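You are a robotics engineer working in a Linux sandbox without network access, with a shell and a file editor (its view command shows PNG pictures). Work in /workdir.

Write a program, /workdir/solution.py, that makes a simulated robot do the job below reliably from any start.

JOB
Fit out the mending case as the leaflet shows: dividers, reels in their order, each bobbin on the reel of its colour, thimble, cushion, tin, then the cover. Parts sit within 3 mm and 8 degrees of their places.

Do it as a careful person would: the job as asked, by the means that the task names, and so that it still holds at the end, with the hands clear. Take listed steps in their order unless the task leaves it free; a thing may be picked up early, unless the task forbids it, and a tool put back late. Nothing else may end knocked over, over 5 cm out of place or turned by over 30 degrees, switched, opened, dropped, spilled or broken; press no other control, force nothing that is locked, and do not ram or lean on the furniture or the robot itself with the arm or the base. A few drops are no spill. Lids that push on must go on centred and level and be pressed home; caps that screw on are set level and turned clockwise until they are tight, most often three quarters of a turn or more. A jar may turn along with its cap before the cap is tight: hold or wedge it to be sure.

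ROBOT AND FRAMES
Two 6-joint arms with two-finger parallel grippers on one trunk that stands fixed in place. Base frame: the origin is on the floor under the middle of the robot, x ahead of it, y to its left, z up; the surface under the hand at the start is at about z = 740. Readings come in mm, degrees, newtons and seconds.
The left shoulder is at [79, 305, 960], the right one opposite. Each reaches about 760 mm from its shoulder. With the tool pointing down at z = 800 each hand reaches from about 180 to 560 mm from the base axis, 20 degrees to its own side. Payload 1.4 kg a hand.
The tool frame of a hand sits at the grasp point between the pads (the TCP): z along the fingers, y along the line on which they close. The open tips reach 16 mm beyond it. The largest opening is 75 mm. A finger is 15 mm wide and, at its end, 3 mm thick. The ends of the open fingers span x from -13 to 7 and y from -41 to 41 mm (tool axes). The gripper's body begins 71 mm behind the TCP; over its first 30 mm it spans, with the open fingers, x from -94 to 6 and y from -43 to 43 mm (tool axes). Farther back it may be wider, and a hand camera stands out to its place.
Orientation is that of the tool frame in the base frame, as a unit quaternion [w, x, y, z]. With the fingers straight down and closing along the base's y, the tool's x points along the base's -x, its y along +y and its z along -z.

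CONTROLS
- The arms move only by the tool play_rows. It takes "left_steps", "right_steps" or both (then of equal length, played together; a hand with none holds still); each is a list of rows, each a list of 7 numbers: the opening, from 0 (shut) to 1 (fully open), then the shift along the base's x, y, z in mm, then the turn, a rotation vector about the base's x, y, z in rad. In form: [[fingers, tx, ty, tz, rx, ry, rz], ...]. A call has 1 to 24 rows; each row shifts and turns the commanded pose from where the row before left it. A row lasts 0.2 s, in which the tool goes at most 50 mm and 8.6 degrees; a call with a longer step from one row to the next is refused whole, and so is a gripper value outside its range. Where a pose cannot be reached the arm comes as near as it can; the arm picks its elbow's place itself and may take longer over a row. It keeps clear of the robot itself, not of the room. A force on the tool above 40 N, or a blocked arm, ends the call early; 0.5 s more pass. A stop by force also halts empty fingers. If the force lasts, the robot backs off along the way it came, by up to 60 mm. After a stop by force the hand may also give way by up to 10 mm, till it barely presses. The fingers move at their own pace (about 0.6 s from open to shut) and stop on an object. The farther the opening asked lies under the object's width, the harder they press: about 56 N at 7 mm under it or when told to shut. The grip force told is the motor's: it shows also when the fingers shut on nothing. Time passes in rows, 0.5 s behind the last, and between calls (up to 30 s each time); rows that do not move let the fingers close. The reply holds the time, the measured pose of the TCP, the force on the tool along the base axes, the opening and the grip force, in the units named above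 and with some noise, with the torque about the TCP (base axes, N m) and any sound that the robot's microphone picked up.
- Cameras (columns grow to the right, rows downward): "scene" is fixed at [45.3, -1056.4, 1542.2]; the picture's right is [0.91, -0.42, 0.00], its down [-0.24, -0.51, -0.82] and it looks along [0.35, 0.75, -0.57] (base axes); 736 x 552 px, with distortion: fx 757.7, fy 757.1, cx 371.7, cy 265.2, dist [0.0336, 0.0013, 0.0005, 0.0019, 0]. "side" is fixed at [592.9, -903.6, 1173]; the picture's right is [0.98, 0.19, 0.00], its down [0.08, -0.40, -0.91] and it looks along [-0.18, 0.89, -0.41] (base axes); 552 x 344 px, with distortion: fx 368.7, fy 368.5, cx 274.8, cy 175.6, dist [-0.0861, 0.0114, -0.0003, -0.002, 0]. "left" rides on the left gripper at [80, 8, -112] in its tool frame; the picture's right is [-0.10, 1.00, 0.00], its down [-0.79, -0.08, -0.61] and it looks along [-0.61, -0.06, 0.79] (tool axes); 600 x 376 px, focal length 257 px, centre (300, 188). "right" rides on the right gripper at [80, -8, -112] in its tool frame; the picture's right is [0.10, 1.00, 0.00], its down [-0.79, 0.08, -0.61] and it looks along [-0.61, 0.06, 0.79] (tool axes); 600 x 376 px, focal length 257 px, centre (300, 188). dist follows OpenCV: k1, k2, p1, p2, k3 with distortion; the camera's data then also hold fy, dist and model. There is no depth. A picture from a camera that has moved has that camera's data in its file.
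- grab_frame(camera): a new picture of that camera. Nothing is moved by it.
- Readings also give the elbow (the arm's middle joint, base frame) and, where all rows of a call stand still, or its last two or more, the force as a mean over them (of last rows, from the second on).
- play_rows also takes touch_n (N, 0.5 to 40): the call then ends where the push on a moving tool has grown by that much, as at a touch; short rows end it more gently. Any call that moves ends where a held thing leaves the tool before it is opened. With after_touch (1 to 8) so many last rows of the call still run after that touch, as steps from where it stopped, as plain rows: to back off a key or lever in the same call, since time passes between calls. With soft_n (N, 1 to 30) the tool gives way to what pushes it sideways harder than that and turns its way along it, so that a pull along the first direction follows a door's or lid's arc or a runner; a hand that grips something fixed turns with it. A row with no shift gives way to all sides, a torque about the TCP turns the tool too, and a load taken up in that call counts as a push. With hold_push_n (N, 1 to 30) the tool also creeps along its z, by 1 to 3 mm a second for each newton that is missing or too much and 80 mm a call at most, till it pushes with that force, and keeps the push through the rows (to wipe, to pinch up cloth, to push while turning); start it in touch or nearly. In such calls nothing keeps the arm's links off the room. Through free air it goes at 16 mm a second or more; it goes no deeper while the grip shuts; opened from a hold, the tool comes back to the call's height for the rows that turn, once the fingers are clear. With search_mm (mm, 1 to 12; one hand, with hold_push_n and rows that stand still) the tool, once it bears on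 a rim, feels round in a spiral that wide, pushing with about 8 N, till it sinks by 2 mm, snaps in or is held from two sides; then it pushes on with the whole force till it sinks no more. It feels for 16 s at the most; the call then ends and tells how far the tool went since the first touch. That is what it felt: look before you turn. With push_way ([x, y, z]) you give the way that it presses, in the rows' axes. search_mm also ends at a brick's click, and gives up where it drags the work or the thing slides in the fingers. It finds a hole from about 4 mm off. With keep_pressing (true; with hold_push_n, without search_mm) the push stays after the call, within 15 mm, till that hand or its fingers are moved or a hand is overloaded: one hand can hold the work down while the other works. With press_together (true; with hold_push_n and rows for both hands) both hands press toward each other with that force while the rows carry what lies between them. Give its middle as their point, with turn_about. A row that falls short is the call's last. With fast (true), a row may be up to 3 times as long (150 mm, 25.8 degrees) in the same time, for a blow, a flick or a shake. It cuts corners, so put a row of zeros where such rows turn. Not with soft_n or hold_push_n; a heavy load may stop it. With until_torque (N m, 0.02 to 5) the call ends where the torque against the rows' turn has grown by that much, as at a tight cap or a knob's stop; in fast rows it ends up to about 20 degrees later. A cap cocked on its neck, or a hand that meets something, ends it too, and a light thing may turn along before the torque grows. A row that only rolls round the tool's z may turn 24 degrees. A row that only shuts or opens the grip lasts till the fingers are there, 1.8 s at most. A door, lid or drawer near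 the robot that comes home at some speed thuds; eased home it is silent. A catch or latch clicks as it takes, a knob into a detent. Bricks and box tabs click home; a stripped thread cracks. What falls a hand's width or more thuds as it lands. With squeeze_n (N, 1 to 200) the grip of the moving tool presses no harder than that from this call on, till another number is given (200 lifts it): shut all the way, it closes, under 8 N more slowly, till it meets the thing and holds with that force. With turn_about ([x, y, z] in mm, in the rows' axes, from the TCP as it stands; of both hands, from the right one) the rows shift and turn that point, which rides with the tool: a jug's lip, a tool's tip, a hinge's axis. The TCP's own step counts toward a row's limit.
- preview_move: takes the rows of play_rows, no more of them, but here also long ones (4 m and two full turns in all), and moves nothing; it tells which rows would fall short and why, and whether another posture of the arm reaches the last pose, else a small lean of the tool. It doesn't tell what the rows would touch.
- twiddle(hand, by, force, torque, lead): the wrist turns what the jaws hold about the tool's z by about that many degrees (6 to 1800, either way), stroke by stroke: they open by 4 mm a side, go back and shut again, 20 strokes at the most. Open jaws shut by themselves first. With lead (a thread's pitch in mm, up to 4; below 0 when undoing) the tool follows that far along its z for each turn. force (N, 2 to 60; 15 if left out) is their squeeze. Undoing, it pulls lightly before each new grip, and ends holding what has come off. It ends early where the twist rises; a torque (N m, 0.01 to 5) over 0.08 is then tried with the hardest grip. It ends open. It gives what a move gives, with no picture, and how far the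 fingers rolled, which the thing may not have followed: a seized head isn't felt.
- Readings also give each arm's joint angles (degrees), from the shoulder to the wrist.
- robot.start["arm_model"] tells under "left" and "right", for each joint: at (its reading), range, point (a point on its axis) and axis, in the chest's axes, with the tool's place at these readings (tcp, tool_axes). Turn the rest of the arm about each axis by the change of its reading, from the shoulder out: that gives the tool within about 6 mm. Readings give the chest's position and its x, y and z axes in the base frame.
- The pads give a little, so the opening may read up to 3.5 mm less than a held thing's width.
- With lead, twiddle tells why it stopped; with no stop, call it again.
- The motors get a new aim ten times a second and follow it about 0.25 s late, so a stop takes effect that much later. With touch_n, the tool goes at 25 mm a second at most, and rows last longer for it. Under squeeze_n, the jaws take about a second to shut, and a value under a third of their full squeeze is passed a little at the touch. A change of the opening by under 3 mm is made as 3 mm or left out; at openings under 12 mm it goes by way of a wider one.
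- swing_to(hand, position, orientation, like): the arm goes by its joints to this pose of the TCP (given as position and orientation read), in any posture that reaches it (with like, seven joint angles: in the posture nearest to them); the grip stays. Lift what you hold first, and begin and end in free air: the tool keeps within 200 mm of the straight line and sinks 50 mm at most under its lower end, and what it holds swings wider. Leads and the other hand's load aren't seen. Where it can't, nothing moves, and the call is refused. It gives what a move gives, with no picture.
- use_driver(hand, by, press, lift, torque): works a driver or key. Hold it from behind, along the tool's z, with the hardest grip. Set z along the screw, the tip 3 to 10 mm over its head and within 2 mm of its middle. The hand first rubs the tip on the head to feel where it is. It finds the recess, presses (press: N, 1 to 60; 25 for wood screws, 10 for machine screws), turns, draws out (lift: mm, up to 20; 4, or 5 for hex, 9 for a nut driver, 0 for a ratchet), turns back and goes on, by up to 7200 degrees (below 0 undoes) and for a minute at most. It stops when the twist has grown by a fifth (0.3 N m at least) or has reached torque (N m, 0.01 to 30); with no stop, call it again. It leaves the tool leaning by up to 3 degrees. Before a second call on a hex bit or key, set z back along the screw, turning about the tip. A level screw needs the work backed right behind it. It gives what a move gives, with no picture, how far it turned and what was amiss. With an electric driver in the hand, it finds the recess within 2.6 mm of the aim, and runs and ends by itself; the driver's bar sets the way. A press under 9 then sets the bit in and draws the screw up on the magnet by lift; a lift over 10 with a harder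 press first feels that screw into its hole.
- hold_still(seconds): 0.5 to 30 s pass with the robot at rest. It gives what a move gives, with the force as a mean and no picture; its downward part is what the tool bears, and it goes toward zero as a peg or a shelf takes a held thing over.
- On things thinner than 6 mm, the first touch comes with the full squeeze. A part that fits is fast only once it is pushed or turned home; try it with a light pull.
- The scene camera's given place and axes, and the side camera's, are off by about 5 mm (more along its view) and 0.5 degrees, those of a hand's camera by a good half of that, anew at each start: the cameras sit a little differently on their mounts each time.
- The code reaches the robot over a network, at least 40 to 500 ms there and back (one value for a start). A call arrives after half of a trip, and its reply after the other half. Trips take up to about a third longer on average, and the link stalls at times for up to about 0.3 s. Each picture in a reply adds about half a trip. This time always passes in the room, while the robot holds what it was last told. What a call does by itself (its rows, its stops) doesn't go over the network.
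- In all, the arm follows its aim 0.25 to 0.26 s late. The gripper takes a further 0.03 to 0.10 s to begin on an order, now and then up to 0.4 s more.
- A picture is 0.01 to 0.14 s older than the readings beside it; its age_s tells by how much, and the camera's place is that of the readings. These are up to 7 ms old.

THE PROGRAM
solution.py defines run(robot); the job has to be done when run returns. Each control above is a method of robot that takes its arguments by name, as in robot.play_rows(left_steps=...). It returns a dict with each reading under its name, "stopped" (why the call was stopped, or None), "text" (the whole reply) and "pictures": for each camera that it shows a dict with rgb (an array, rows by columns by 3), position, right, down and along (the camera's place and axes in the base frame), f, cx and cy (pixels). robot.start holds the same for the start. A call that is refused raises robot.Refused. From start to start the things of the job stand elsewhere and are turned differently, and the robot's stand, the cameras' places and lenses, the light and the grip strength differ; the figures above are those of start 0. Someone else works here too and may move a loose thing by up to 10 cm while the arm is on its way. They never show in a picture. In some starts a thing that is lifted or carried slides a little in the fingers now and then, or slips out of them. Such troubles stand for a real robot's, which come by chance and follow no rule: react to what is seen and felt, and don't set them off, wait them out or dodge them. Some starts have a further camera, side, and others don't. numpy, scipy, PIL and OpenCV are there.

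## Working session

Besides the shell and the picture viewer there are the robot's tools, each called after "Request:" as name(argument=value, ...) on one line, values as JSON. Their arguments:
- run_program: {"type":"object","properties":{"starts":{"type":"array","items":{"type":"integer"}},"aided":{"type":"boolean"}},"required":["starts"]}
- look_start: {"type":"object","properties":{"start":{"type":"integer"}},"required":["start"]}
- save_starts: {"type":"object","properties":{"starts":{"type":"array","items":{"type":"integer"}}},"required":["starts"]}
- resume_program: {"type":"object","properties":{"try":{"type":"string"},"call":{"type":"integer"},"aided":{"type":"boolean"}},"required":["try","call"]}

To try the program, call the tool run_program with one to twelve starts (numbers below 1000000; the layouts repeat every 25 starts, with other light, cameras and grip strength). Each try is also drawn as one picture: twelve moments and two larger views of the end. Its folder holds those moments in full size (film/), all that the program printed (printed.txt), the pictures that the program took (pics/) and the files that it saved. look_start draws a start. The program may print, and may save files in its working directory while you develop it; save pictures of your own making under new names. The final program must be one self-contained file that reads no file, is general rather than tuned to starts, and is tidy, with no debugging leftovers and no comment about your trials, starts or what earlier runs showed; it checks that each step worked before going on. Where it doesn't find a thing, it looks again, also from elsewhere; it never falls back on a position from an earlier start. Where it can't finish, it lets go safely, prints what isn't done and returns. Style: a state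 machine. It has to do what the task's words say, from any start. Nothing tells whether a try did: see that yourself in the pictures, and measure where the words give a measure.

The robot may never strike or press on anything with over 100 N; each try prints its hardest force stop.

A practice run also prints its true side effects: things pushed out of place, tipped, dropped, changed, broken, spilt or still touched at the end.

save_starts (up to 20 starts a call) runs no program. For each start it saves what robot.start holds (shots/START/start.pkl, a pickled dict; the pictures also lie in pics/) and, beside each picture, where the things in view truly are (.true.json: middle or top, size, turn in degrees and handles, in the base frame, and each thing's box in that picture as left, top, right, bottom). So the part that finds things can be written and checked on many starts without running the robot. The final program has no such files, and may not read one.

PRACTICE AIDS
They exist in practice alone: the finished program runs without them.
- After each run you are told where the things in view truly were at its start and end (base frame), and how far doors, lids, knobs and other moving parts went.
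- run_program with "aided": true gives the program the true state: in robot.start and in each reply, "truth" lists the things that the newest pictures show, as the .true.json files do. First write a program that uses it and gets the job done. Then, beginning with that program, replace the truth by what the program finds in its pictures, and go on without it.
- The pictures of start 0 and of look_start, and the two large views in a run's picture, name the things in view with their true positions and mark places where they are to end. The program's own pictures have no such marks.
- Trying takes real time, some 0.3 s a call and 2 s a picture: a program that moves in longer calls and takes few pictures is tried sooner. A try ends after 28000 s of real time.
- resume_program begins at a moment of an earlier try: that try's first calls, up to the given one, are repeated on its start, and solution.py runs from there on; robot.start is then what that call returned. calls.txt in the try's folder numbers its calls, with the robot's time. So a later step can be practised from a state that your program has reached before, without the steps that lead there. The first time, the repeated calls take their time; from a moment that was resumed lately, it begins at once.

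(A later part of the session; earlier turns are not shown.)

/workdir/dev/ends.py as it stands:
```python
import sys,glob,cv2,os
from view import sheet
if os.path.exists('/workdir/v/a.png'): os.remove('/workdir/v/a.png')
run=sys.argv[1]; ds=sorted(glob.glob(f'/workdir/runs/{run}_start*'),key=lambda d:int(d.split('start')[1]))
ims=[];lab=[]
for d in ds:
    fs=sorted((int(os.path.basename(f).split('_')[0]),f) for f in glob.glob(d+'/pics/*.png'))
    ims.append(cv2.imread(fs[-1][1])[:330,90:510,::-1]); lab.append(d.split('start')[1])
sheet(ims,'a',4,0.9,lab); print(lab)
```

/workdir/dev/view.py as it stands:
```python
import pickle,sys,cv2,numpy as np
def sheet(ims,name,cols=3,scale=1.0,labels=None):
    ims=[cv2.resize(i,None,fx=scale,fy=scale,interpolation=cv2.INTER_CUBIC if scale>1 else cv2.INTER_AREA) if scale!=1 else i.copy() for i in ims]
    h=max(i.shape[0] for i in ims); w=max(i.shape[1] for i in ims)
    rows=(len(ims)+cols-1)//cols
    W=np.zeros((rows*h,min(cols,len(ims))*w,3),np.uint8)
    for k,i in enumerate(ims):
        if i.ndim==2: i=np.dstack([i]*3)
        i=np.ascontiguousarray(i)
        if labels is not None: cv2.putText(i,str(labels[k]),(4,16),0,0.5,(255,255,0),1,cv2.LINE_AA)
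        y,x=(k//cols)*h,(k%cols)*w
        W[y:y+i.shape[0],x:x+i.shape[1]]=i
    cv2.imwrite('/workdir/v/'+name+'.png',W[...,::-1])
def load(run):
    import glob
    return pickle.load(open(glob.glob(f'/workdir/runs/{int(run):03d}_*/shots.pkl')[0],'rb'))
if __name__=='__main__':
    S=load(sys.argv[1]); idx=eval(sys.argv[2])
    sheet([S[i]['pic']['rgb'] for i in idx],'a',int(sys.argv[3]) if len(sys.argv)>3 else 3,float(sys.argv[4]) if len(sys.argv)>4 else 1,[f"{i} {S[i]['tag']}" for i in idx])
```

Request:
run_program(starts=[135,136,137,138,139,140,141,142,143,144])

```text
start 135: the program ran to its end; ended at 850 s after 750 calls; force stops 0; side effects: none; picture: runs/044_start135/film.png
truly, at the start (base frame, mm): mending case middle [606.0, 48.0, 771.0], turned 102.0 degrees; long divider middle [515.0, 424.0, 758.0], turned -86.0 degrees; short divider middle [396.0, 415.0, 758.0], turned -86.0 degrees; short divider middle [436.0, 418.0, 758.0], turned -86.0 degrees; short divider middle [476.0, 421.0, 758.0], turned -86.0 degrees; red cotton reel middle [716.0, -219.0, 759.0], turned -140.0 degrees; red bobbin middle [645.0, -387.0, 746.0], turned -166.0 degrees; blue cotton reel middle [604.0, -230.0, 759.0], turned -7.0 degrees; blue bobbin middle [564.0, -164.0, 746.0], turned 130.0 degrees; green cotton reel middle [526.0, -333.0, 759.0], turned -1.0 degrees; green bobbin middle [583.0, -302.0, 746.0], turned -163.0 degrees; black cotton reel middle [486.0, -133.0, 759.0], turned 48.0 degrees; black bobbin middle [376.0, -387.0, 746.0], turned -59.0 degrees; thimble middle [559.0, -233.0, 751.0], turned -56.0 degrees; pin cushion middle [459.0, 79.0, 760.0], turned 143.0 degrees; button tin middle [394.0, -209.0, 763.0],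 turned -145.0 degrees
truly, at the end (base frame, mm): mending case middle [453.0, 44.0, 771.0], turned 102.0 degrees; long divider middle [453.0, 44.0, 760.0], turned 102.0 degrees; short divider middle [441.0, 103.0, 760.0], turned -168.0 degrees; short divider middle [453.0, 44.0, 760.0], turned -168.0 degrees; short divider middle [466.0, -14.0, 760.0], turned -168.0 degrees; red cotton reel middle [440.0, -51.0, 767.0], turned -82.0 degrees; red bobbin middle [440.0, -51.0, 792.0], turned -123.0 degrees; blue cotton reel middle [427.0, 8.0, 767.0], turned 65.0 degrees; blue bobbin middle [427.0, 8.0, 792.0], turned 157.0 degrees; green cotton reel middle [414.0, 66.0, 767.0], turned 72.0 degrees; green bobbin middle [415.0, 66.0, 792.0], turned -120.0 degrees; black cotton reel middle [401.0, 125.0, 767.0], turned 105.0 degrees; black bobbin middle [402.0, 126.0, 792.0], turned 11.0 degrees; thimble middle [505.0, -37.0, 772.0], turned -29.0 degrees; pin cushion middle [492.0, 21.0, 768.0], turned 125.0 degrees; button tin middle [479.0, 80.0, 771.0], turned -88.0 degrees
in place: long divider
in place: short divider 1
in place: short divider 2
in place: short divider 3
PICK: the red reel is not where it was
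in place: red reel
in place: blue reel
in place: green reel
in place: black reel
in place: red bobbin
in place: blue bobbin
in place: green bobbin
in place: black bobbin
in place: thimble
in place: cushion
in place: tin
in place: cover
the case is fitted out

start 136: the program ran to its end; ended at 983 s after 828 calls; force stops 0; side effects: none; picture: runs/044_start136/film.png
truly, at the start (base frame, mm): mending case middle [621.0, -10.0, 771.0], turned 97.0 degrees; long divider middle [504.0, 316.0, 758.0], turned -95.0 degrees; short divider middle [385.0, 327.0, 758.0], turned -95.0 degrees; short divider middle [424.0, 323.0, 758.0], turned -95.0 degrees; short divider middle [464.0, 320.0, 758.0], turned -95.0 degrees; red cotton reel middle [502.0, -272.0, 759.0], turned 61.0 degrees; red bobbin middle [373.0, -33.0, 746.0], turned -85.0 degrees; blue cotton reel middle [492.0, -146.0, 759.0], turned -157.0 degrees; blue bobbin middle [572.0, -466.0, 746.0], turned -70.0 degrees; green cotton reel middle [536.0, -326.0, 759.0], turned 100.0 degrees; green bobbin middle [423.0, -334.0, 746.0], turned -31.0 degrees; black cotton reel middle [523.0, -217.0, 759.0], turned 59.0 degrees; black bobbin middle [492.0, -424.0, 746.0], turned 101.0 degrees; thimble middle [495.0, -8.0, 751.0], turned -28.0 degrees; pin cushion middle [389.0, -215.0, 760.0], turned -62.0 degrees; button tin middle [632.0, -211.0, 763.0], turned -105.0 degrees
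truly, at the end (base frame, mm): mending case middle [429.0, 4.0, 771.0], turned 97.0 degrees; long divider middle [429.0, 4.0, 760.0], turned 97.0 degrees; short divider middle [422.0, 63.0, 760.0], turned -173.0 degrees; short divider middle [429.0, 4.0, 760.0], turned -173.0 degrees; short divider middle [436.0, -56.0, 760.0], turned -173.0 degrees; red cotton reel middle [407.0, -90.0, 767.0], turned 85.0 degrees; red bobbin middle [408.0, -90.0, 792.0], turned -93.0 degrees; blue cotton reel middle [400.0, -30.0, 767.0], turned -103.0 degrees; blue bobbin middle [400.0, -29.0, 792.0], turned -17.0 degrees; green cotton reel middle [392.0, 30.0, 767.0], turned 167.0 degrees; green bobbin middle [393.0, 29.0, 792.0], turned 22.0 degrees; black cotton reel middle [385.0, 89.0, 767.0], turned 117.0 degrees; black bobbin middle [385.0, 89.0, 792.0], turned -177.0 degrees; thimble middle [473.0, -81.0, 772.0], turned -34.0 degrees; pin cushion middle [465.0, -21.0, 768.0], turned -9.0 degrees; button tin middle [457.0, 38.0, 771.0], turned -54.0 degrees
PULL_CASE: the case is not where it was
in place: long divider
in place: short divider 1
in place: short divider 2
in place: short divider 3
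in place: red reel
in place: blue reel
in place: green reel
in place: black reel
in place: red bobbin
in place: blue bobbin
in place: green bobbin
PICK: the black bobbin is not where it was
in place: black bobbin
in place: thimble
in place: cushion
in place: tin
in place: cover
the case is fitted out

start 137: the program ran to its end; ended at 1104 s after 921 calls; force stops 0; side effects: none; picture: runs/044_start137/film.png
truly, at the start (base frame, mm): mending case middle [588.0, 84.0, 771.0], turned -81.0 degrees; long divider middle [516.0, 444.0, 758.0], turned -93.0 degrees; short divider middle [396.0, 452.0, 758.0], turned -93.0 degrees; short divider middle [436.0, 449.0, 758.0], turned -93.0 degrees; short divider middle [476.0, 447.0, 758.0], turned -93.0 degrees; red cotton reel middle [387.0, -260.0, 759.0], turned 162.0 degrees; red bobbin middle [565.0, -164.0, 746.0], turned 155.0 degrees; blue cotton reel middle [745.0, 190.0, 759.0], turned -96.0 degrees; blue bobbin middle [453.0, -11.0, 746.0], turned 153.0 degrees; green cotton reel middle [462.0, -283.0, 759.0], turned 102.0 degrees; green bobbin middle [495.0, -182.0, 746.0], turned -101.0 degrees; black cotton reel middle [613.0, -100.0, 759.0], turned 26.0 degrees; black bobbin middle [376.0, 14.0, 746.0], turned 41.0 degrees; thimble middle [426.0, -67.0, 751.0], turned -174.0 degrees; pin cushion middle [464.0, -359.0, 760.0], turned 37.0 degrees; button tin middle [499.0, -96.0, 763.0], turned -9.0 degrees
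truly, at the end (base frame, mm): mending case middle [451.0, 26.0, 771.0], turned -80.0 degrees; long divider middle [451.0, 25.0, 760.0], turned 100.0 degrees; short divider middle [462.0, -33.0, 760.0], turned -170.0 degrees; short divider middle [451.0, 26.0, 760.0], turned -170.0 degrees; short divider middle [441.0, 84.0, 760.0], turned -170.0 degrees; red cotton reel middle [468.0, 120.0, 767.0], turned -128.0 degrees; red bobbin middle [469.0, 120.0, 792.0], turned 179.0 degrees; blue cotton reel middle [478.0, 61.0, 767.0], turned -147.0 degrees; blue bobbin middle [479.0, 61.0, 792.0], turned 164.0 degrees; green cotton reel middle [489.0, 2.0, 767.0], turned 171.0 degrees; green bobbin middle [489.0, 2.0, 792.0], turned -78.0 degrees; black cotton reel middle [499.0, -57.0, 767.0], turned 65.0 degrees; black bobbin middle [499.0, -57.0, 792.0], turned 9.0 degrees; thimble middle [404.0, 109.0, 772.0], turned -150.0 degrees; pin cushion middle [414.0, 50.0, 768.0], turned 121.0 degrees; button tin middle [424.0, -10.0, 771.0], turned 29.0 degrees
in place: long divider
in place: short divider 1
in place: short divider 2
in place: short divider 3
in place: red reel
in place: blue reel
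in place: green reel
in place: black reel
in place: red bobbin
in place: blue bobbin
in place: green bobbin
SEAT: the black bobbin does not go in
in place: black bobbin
in place: thimble
in place: cushion
in place: tin
in place: cover
the case is fitted out

start 138: the program ran to its end; ended at 1033 s after 892 calls; force stops 0; side effects: none; picture: runs/044_start138/film.png
truly, at the start (base frame, mm): mending case middle [489.0, 109.0, 771.0], turned -5.0 degrees; long divider middle [480.0, 471.0, 758.0], turned -86.0 degrees; short divider middle [360.0, 464.0, 758.0], turned -86.0 degrees; short divider middle [400.0, 466.0, 758.0], turned -86.0 degrees; short divider middle [440.0, 469.0, 758.0], turned -86.0 degrees; red cotton reel middle [555.0, -157.0, 759.0], turned 158.0 degrees; red bobbin middle [439.0, -58.0, 746.0], turned -107.0 degrees; blue cotton reel middle [650.0, -31.0, 759.0], turned 90.0 degrees; blue bobbin middle [532.0, -228.0, 746.0], turned -125.0 degrees; green cotton reel middle [722.0, -231.0, 759.0], turned -137.0 degrees; green bobbin middle [552.0, -39.0, 746.0], turned -83.0 degrees; black cotton reel middle [311.0, 79.0, 759.0], turned -82.0 degrees; black bobbin middle [426.0, -5.0, 746.0], turned 91.0 degrees; thimble middle [443.0, 299.0, 751.0], turned -35.0 degrees; pin cushion middle [571.0, -356.0, 760.0], turned 40.0 degrees; button tin middle [334.0, -269.0, 763.0], turned 76.0 degrees
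truly, at the end (base frame, mm): mending case middle [433.0, 58.0, 771.0], turned 11.0 degrees; long divider middle [433.0, 58.0, 760.0], turned -169.0 degrees; short divider middle [492.0, 69.0, 760.0], turned 101.0 degrees; short divider middle [433.0, 58.0, 760.0], turned 101.0 degrees; short divider middle [374.0, 47.0, 760.0], turned 101.0 degrees; red cotton reel middle [338.0, 75.0, 767.0], turned 149.0 degrees; red bobbin middle [339.0, 74.0, 792.0], turned -80.0 degrees; blue cotton reel middle [397.0, 85.0, 767.0], turned 99.0 degrees; blue bobbin middle [397.0, 86.0, 792.0], turned -83.0 degrees; green cotton reel middle [457.0, 96.0, 767.0], turned -96.0 degrees; green bobbin middle [456.0, 96.0, 792.0], turned -73.0 degrees; black cotton reel middle [515.0, 107.0, 767.0], turned -56.0 degrees; black bobbin middle [516.0, 107.0, 792.0], turned 118.0 degrees; thimble middle [351.0, 8.0, 772.0], turned -84.0 degrees; pin cushion middle [410.0, 21.0, 768.0], turned 81.0 degrees; button tin middle [469.0, 32.0, 771.0], turned 118.0 degrees
in place: long divider
in place: short divider 1
in place: short divider 2
in place: short divider 3
PICK: the red reel is not where it was
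in place: red reel
in place: blue reel
in place: green reel
in place: black reel
in place: red bobbin
in place: blue bobbin
in place: green bobbin
in place: black bobbin
in place: thimble
in place: cushion
in place: tin
in place: cover
the case is fitted out

start 139: the program ran to its end; ended at 1078 s after 730 calls; force stops 0; side effects: none; picture: runs/044_start139/film.png
truly, at the start (base frame, mm): mending case middle [566.0, 100.0, 771.0], turned 130.0 degrees; long divider middle [470.0, 437.0, 758.0], turned -71.0 degrees; short divider middle [356.0, 398.0, 758.0], turned -71.0 degrees; short divider middle [394.0, 411.0, 758.0], turned -71.0 degrees; short divider middle [432.0, 424.0, 758.0], turned -71.0 degrees; red cotton reel middle [319.0, 23.0, 759.0], turned -18.0 degrees; red bobbin middle [635.0, -153.0, 746.0], turned 95.0 degrees; blue cotton reel middle [570.0, -348.0, 759.0], turned -134.0 degrees; blue bobbin middle [431.0, -273.0, 746.0], turned 150.0 degrees; green cotton reel middle [567.0, -215.0, 759.0], turned 75.0 degrees; green bobbin middle [358.0, -104.0, 746.0], turned -169.0 degrees; black cotton reel middle [472.0, -355.0, 759.0], turned 60.0 degrees; black bobbin middle [346.0, -286.0, 746.0], turned 69.0 degrees; thimble middle [597.0, -296.0, 751.0], turned 71.0 degrees; pin cushion middle [657.0, -260.0, 760.0], turned 132.0 degrees; button tin middle [457.0, -208.0, 763.0], turned 121.0 degrees
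truly, at the end (base frame, mm): mending case middle [448.0, 25.0, 771.0], turned 116.0 degrees; long divider middle [448.0, 24.0, 760.0], turned -64.0 degrees; short divider middle [421.0, 78.0, 760.0], turned -154.0 degrees; short divider middle [448.0, 24.0, 760.0], turned -153.0 degrees; short divider middle [474.0, -29.0, 760.0], turned -154.0 degrees; red cotton reel middle [458.0, -71.0, 767.0], turned 24.0 degrees; red bobbin middle [458.0, -71.0, 792.0], turned 107.0 degrees; blue cotton reel middle [432.0, -17.0, 767.0], turned -47.0 degrees; blue bobbin middle [432.0, -17.0, 792.0], turned -168.0 degrees; green cotton reel middle [405.0, 37.0, 767.0], turned 146.0 degrees; green bobbin middle [405.0, 37.0, 792.0], turned -157.0 degrees; black cotton reel middle [378.0, 90.0, 767.0], turned 161.0 degrees; black bobbin middle [379.0, 91.0, 792.0], turned 125.0 degrees; thimble middle [517.0, -42.0, 772.0], turned 98.0 degrees; pin cushion middle [491.0, 12.0, 768.0], turned -112.0 degrees; button tin middle [464.0, 66.0, 771.0], turned -168.0 degrees
in place: long divider
in place: short divider 1
in place: short divider 2
in place: short divider 3
in place: red reel
in place: blue reel
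in place: green reel
in place: black reel
in place: red bobbin
in place: blue bobbin
in place: green bobbin
in place: black bobbin
in place: thimble
in place: cushion
in place: tin
in place: cover
the case is fitted out

start 140: the program ran to its end; ended at 1088 s after 817 calls; force stops 0; side effects: none; picture: runs/044_start140/film.png
truly, at the start (base frame, mm): mending case middle [516.0, 144.0, 771.0], turned 23.0 degrees; long divider middle [537.0, 418.0, 758.0], turned -101.0 degrees; short divider middle [420.0, 442.0, 758.0], turned -101.0 degrees; short divider middle [459.0, 434.0, 758.0], turned -101.0 degrees; short divider middle [498.0, 426.0, 758.0], turned -101.0 degrees; red cotton reel middle [505.0, -90.0, 759.0], turned 162.0 degrees; red bobbin middle [577.0, -56.0, 746.0], turned -178.0 degrees; blue cotton reel middle [661.0, -47.0, 759.0], turned 119.0 degrees; blue bobbin middle [596.0, -167.0, 746.0], turned -159.0 degrees; green cotton reel middle [539.0, -411.0, 759.0], turned 102.0 degrees; green bobbin middle [526.0, -247.0, 746.0], turned 2.0 degrees; black cotton reel middle [475.0, -254.0, 759.0], turned 108.0 degrees; black bobbin middle [761.0, -250.0, 746.0], turned -35.0 degrees; thimble middle [466.0, -18.0, 751.0], turned -163.0 degrees; pin cushion middle [403.0, -245.0, 760.0], turned -4.0 degrees; button tin middle [375.0, -351.0, 763.0], turned 110.0 degrees
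truly, at the end (base frame, mm): mending case middle [488.0, 39.0, 771.0], turned 38.0 degrees; long divider middle [488.0, 39.0, 760.0], turned -142.0 degrees; short divider middle [536.0, 75.0, 760.0], turned 128.0 degrees; short divider middle [488.0, 38.0, 760.0], turned 128.0 degrees; short divider middle [441.0, 2.0, 760.0], turned 128.0 degrees; red cotton reel middle [397.0, 9.0, 767.0], turned 169.0 degrees; red bobbin middle [398.0, 10.0, 792.0], turned -171.0 degrees; blue cotton reel middle [444.0, 47.0, 767.0], turned 140.0 degrees; blue bobbin middle [445.0, 46.0, 792.0], turned -136.0 degrees; green cotton reel middle [492.0, 84.0, 767.0], turned 154.0 degrees; green bobbin middle [492.0, 84.0, 792.0], turned 39.0 degrees; black cotton reel middle [538.0, 121.0, 767.0], turned -170.0 degrees; black bobbin middle [538.0, 120.0, 792.0], turned -13.0 degrees; thimble middle [438.0, -42.0, 772.0], turned -156.0 degrees; pin cushion middle [485.0, -6.0, 768.0], turned 18.0 degrees; button tin middle [532.0, 31.0, 771.0], turned 162.0 degrees
in place: long divider
in place: short divider 1
in place: short divider 2
in place: short divider 3
in place: red reel
in place: blue reel
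in place: green reel
in place: black reel
in place: red bobbin
in place: blue bobbin
PICK: the green bobbin is not where it was
in place: green bobbin
in place: black bobbin
in place: thimble
in place: cushion
in place: tin
in place: cover
the case is fitted out

start 141: the program ran to its end; ended at 824 s after 774 calls; force stops 0; side effects: none; picture: runs/044_start141/film.png
truly, at the start (base frame, mm): mending case middle [540.0, 110.0, 771.0], turned 132.0 degrees; long divider middle [484.0, 412.0, 758.0], turned -96.0 degrees; short divider middle [365.0, 425.0, 758.0], turned -96.0 degrees; short divider middle [404.0, 421.0, 758.0], turned -96.0 degrees; short divider middle [444.0, 416.0, 758.0], turned -96.0 degrees; red cotton reel middle [471.0, -141.0, 759.0], turned -74.0 degrees; red bobbin middle [416.0, -152.0, 746.0], turned -164.0 degrees; blue cotton reel middle [356.0, 235.0, 759.0], turned 128.0 degrees; blue bobbin middle [364.0, -122.0, 746.0], turned -40.0 degrees; green cotton reel middle [316.0, -50.0, 759.0], turned 164.0 degrees; green bobbin middle [320.0, -386.0, 746.0], turned -144.0 degrees; black cotton reel middle [519.0, -201.0, 759.0], turned 83.0 degrees; black bobbin middle [557.0, -126.0, 746.0], turned -87.0 degrees; thimble middle [662.0, -170.0, 751.0], turned 104.0 degrees; pin cushion middle [417.0, -341.0, 760.0], turned 9.0 degrees; button tin middle [494.0, -290.0, 763.0], turned -75.0 degrees
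truly, at the end (base frame, mm): mending case middle [416.0, 42.0, 771.0], turned 119.0 degrees; long divider middle [417.0, 42.0, 760.0], turned 119.0 degrees; short divider middle [388.0, 95.0, 760.0], turned -151.0 degrees; short divider middle [416.0, 42.0, 760.0], turned -152.0 degrees; short divider middle [445.0, -10.0, 760.0], turned -152.0 degrees; red cotton reel middle [430.0, -53.0, 767.0], turned -1.0 degrees; red bobbin middle [431.0, -53.0, 792.0], turned -150.0 degrees; blue cotton reel middle [401.0, 0.0, 767.0], turned 74.0 degrees; blue bobbin middle [402.0, 1.0, 792.0], turned -26.0 degrees; green cotton reel middle [373.0, 53.0, 767.0], turned 163.0 degrees; green bobbin middle [374.0, 53.0, 792.0], turned -85.0 degrees; black cotton reel middle [345.0, 105.0, 767.0], turned 158.0 degrees; black bobbin middle [345.0, 106.0, 792.0], turned -42.0 degrees; thimble middle [489.0, -22.0, 772.0], turned 118.0 degrees; pin cushion middle [460.0, 32.0, 768.0], turned 98.0 degrees; button tin middle [432.0, 84.0, 771.0], turned -2.0 degrees
SEAT: the long divider does not go in
in place: long divider
in place: short divider 1
in place: short divider 2
in place: short divider 3
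in place: red reel
in place: blue reel
in place: green reel
in place: black reel
in place: red bobbin
in place: blue bobbin
in place: green bobbin
in place: black bobbin
in place: thimble
in place: cushion
in place: tin
in place: cover
the case is fitted out

start 142: the program ran to its end; ended at 989 s after 878 calls; force stops 0; side effects: none; picture: runs/044_start142/film.png
truly, at the start (base frame, mm): mending case middle [692.0, -33.0, 771.0], turned 82.0 degrees; long divider middle [596.0, 308.0, 758.0], turned -122.0 degrees; short divider middle [494.0, 372.0, 758.0], turned -122.0 degrees; short divider middle [528.0, 350.0, 758.0], turned -122.0 degrees; short divider middle [562.0, 329.0, 758.0], turned -122.0 degrees; red cotton reel middle [549.0, -159.0, 759.0], turned 61.0 degrees; red bobbin middle [488.0, -133.0, 746.0], turned -124.0 degrees; blue cotton reel middle [525.0, -491.0, 759.0], turned -52.0 degrees; blue bobbin middle [669.0, -225.0, 746.0], turned -110.0 degrees; green cotton reel middle [428.0, -192.0, 759.0], turned -108.0 degrees; green bobbin middle [544.0, 34.0, 746.0], turned 78.0 degrees; black cotton reel middle [496.0, -215.0, 759.0], turned -19.0 degrees; black bobbin middle [506.0, -372.0, 746.0], turned -22.0 degrees; thimble middle [590.0, -331.0, 751.0], turned 110.0 degrees; pin cushion middle [674.0, -394.0, 760.0], turned -159.0 degrees; button tin middle [473.0, -78.0, 763.0], turned -155.0 degrees
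truly, at the end (base frame, mm): mending case middle [501.0, -21.0, 771.0], turned 95.0 degrees; long divider middle [501.0, -20.0, 760.0], turned 95.0 degrees; short divider middle [497.0, 39.0, 760.0], turned -175.0 degrees; short divider middle [502.0, -21.0, 760.0], turned -175.0 degrees; short divider middle [506.0, -80.0, 760.0], turned -176.0 degrees; red cotton reel middle [476.0, -113.0, 767.0], turned 110.0 degrees; red bobbin middle [475.0, -114.0, 792.0], turned -137.0 degrees; blue cotton reel middle [470.0, -53.0, 767.0], turned 42.0 degrees; blue bobbin middle [471.0, -52.0, 792.0], turned -76.0 degrees; green cotton reel middle [466.0, 7.0, 767.0], turned -73.0 degrees; green bobbin middle [466.0, 7.0, 792.0], turned 62.0 degrees; black cotton reel middle [461.0, 67.0, 767.0], turned 29.0 degrees; black bobbin middle [462.0, 67.0, 792.0], turned 40.0 degrees; thimble middle [542.0, -107.0, 772.0], turned 144.0 degrees; pin cushion middle [537.0, -48.0, 768.0], turned -49.0 degrees; button tin middle [532.0, 11.0, 771.0], turned -124.0 degrees
PICK: the green bobbin is not where it was
SEAT: the long divider does not go in
in place: long divider
in place: short divider 1
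in place: short divider 2
in place: short divider 3
in place: red reel
in place: blue reel
in place: green reel
in place: black reel
in place: red bobbin
in place: blue bobbin
in place: green bobbin
in place: black bobbin
in place: thimble
in place: cushion
in place: tin
in place: cover
the case is fitted out

start 143: the program ran to its end; ended at 1057 s after 849 calls; force stops 0; side effects: none; picture: runs/044_start143/film.png
truly, at the start (base frame, mm): mending case middle [503.0, 130.0, 771.0], turned 90.0 degrees; long divider middle [516.0, 403.0, 758.0], turned -88.0 degrees; short divider middle [396.0, 397.0, 758.0], turned -88.0 degrees; short divider middle [436.0, 399.0, 758.0], turned -88.0 degrees; short divider middle [476.0, 401.0, 758.0], turned -88.0 degrees; red cotton reel middle [419.0, -187.0, 759.0], turned -115.0 degrees; red bobbin middle [597.0, -126.0, 746.0], turned -101.0 degrees; blue cotton reel middle [639.0, -8.0, 759.0], turned -123.0 degrees; blue bobbin middle [506.0, -173.0, 746.0], turned 161.0 degrees; green cotton reel middle [538.0, -222.0, 759.0], turned -162.0 degrees; green bobbin middle [389.0, 222.0, 746.0], turned -87.0 degrees; black cotton reel middle [646.0, 80.0, 759.0], turned -175.0 degrees; black bobbin middle [362.0, 38.0, 746.0], turned 53.0 degrees; thimble middle [608.0, -76.0, 751.0], turned -68.0 degrees; pin cushion middle [655.0, -279.0, 760.0], turned 157.0 degrees; button tin middle [512.0, -279.0, 763.0], turned 69.0 degrees
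truly, at the end (base frame, mm): mending case middle [418.0, 97.0, 771.0], turned 88.0 degrees; long divider middle [418.0, 97.0, 760.0], turned 88.0 degrees; short divider middle [420.0, 157.0, 760.0], turned 178.0 degrees; short divider middle [418.0, 97.0, 760.0], turned 178.0 degrees; short divider middle [416.0, 37.0, 760.0], turned 178.0 degrees; red cotton reel middle [382.0, 8.0, 767.0], turned -71.0 degrees; red bobbin middle [382.0, 8.0, 792.0], turned -74.0 degrees; blue cotton reel middle [384.0, 68.0, 767.0], turned -98.0 degrees; blue bobbin middle [384.0, 68.0, 792.0], turned -172.0 degrees; green cotton reel middle [386.0, 127.0, 767.0], turned -120.0 degrees; green bobbin middle [386.0, 127.0, 792.0], turned -86.0 degrees; black cotton reel middle [387.0, 187.0, 767.0], turned 122.0 degrees; black bobbin middle [387.0, 188.0, 792.0], turned 74.0 degrees; thimble middle [448.0, 6.0, 772.0], turned -40.0 degrees; pin cushion middle [450.0, 66.0, 768.0], turned -115.0 degrees; button tin middle [452.0, 126.0, 771.0], turned 127.0 degrees
in place: long divider
in place: short divider 1
in place: short divider 2
in place: short divider 3
in place: red reel
in place: blue reel
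in place: green reel
in place: black reel
in place: red bobbin
in place: blue bobbin
PICK: the green bobbin is not where it was
in place: green bobbin
in place: black bobbin
in place: thimble
in place: cushion
in place: tin
in place: cover
the case is fitted out

start 144: the program ran to its end; ended at 1088 s after 856 calls; force stops 0; side effects: none; picture: runs/044_start144/film.png
truly, at the start (base frame, mm): mending case middle [607.0, 112.0, 771.0], turned 19.0 degrees; long divider middle [520.0, 422.0, 758.0], turned -95.0 degrees; short divider middle [400.0, 431.0, 758.0], turned -95.0 degrees; short divider middle [440.0, 428.0, 758.0], turned -95.0 degrees; short divider middle [480.0, 425.0, 758.0], turned -95.0 degrees; red cotton reel middle [416.0, -153.0, 759.0], turned 149.0 degrees; red bobbin middle [624.0, -54.0, 746.0], turned 179.0 degrees; blue cotton reel middle [731.0, -104.0, 759.0], turned -22.0 degrees; blue bobbin middle [613.0, -306.0, 746.0], turned -11.0 degrees; green cotton reel middle [401.0, -211.0, 759.0], turned -151.0 degrees; green bobbin middle [664.0, -192.0, 746.0], turned 42.0 degrees; black cotton reel middle [360.0, -304.0, 759.0], turned 109.0 degrees; black bobbin middle [495.0, -289.0, 746.0], turned 8.0 degrees; thimble middle [426.0, 269.0, 751.0], turned 9.0 degrees; pin cushion middle [414.0, 135.0, 760.0], turned 18.0 degrees; button tin middle [501.0, -121.0, 763.0], turned -113.0 degrees
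truly, at the end (base frame, mm): mending case middle [486.0, 36.0, 771.0], turned 19.0 degrees; long divider middle [486.0, 36.0, 760.0], turned -161.0 degrees; short divider middle [543.0, 55.0, 760.0], turned 109.0 degrees; short divider middle [486.0, 35.0, 760.0], turned 109.0 degrees; short divider middle [430.0, 15.0, 760.0], turned 109.0 degrees; red cotton reel middle [390.0, 37.0, 767.0], turned 140.0 degrees; red bobbin middle [391.0, 37.0, 792.0], turned -161.0 degrees; blue cotton reel middle [447.0, 57.0, 767.0], turned 1.0 degrees; blue bobbin middle [448.0, 57.0, 792.0], turned 39.0 degrees; green cotton reel middle [504.0, 77.0, 767.0], turned -130.0 degrees; green bobbin middle [504.0, 76.0, 792.0], turned 62.0 degrees; black cotton reel middle [561.0, 96.0, 767.0], turned -173.0 degrees; black bobbin middle [560.0, 96.0, 792.0], turned 74.0 degrees; thimble middle [413.0, -25.0, 772.0], turned -30.0 degrees; pin cushion middle [469.0, -6.0, 768.0], turned 39.0 degrees; button tin middle [526.0, 14.0, 771.0], turned -92.0 degrees
in place: long divider
in place: short divider 1
in place: short divider 2
in place: short divider 3
in place: red reel
in place: blue reel
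in place: green reel
in place: black reel
in place: red bobbin
in place: blue bobbin
in place: green bobbin
PICK: the black bobbin is not where it was
in place: black bobbin
in place: thimble
in place: cushion
in place: tin
in place: cover
the case is fitted out
```

```bash
cd /workdir/dev
cat > ends/044.txt <<'E'
135 453 44 102 440 -51 440 -51 427 8 427 8 414 66 415 66 401 125 402 126 505 -37 492 21 479 80
136 429 4 97 407 -90 408 -90 400 -30 400 -29 392 30 393 29 385 89 385 89 473 -81 465 -21 457 38
137 451 26 -80 468 120 469 120 478 61 479 61 489 2 489 2 499 -57 499 -57 404 109 414 50 424 -10
138 433 58 11 338 75 339 74 397 85 397 86 457 96 456 96 515 107 516 107 351 8 410 21 469 32
139 448 25 116 458 -71 458 -71 432 -17 432 -17 405 37 405 37 378 90 379 91 517 -42 491 12 464 66
140 488 39 38 397 9 398 10 444 47 445 46 492 84 492 84 538 121 538 120 438 -42 485 -6 532 31
141 416 42 119 430 -53 431 -53 401 0 402 1 373 53 374 53 345 105 345 106 489 -22 460 32 432 84
142 501 -21 95 476 -113 475 -114 470 -53 471 -52 466 7 466 7 461 67 462 67 542 -107 537 -48 532 11
143 418 97 88 382 8 382 8 384 68 384 68 386 127 386 127 387 187 387 188 448 6 450 66 452 126
144 486 36 19 390 37 391 37 447 57 448 57 504 77 504 76 561 96 560 96 413 -25 469 -6 526 14
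E
python verify.py 044 2>&1 | grep -v Warn; python ends.py 044
```

```text
135 worst part 1.0 mm case 0.91 cover 0.80 turn/shift [-0.4 -0.6  0.1 -0.2  0.2  0.3]
136 worst part 1.1 mm case 0.87 cover 0.89 turn/shift [-0.7 -0.1 -0.1 -0.9 -0.4 -0.7]
137 worst part 1.2 mm case 0.94 cover 0.84 turn/shift [ 0.7 -0.1 -0.2  0.  -0.6 -0.1]
138 worst part 1.8 mm case 0.85 cover 0.96 turn/shift [-0.4  0.6 -0.2 -0.9  0.4  1. ]
139 worst part 1.7 mm case 0.88 cover 0.87 turn/shift [-0.7 -0.3 -0.2  1.9 -0.9  0.6]
140 worst part 1.3 mm case 0.78 cover 0.89 turn/shift [-0.  -0.3  0.3  0.2 -0.1 -0.4]
141 worst part 2.0 mm case 0.93 cover 0.93 turn/shift [-0.4  0.2  0.4  0.7 -0.3 -0.1]
142 worst part 2.1 mm case 0.77 cover 0.98 turn/shift [-0.1 -0.2  0.3  0.6 -0.6 -0.8]
143 worst part 1.6 mm case 0.88 cover 0.88 turn/shift [-0.8 -0.4  0.3  0.3  0.8  0.2]
144 worst part 1.4 mm case 0.85 cover 0.97 turn/shift [-0.2 -0.1  0.5  0.5  0.1 -0.5]
['135', '136', '137', '138', '139', '140', '141', '142', '143', '144']
```

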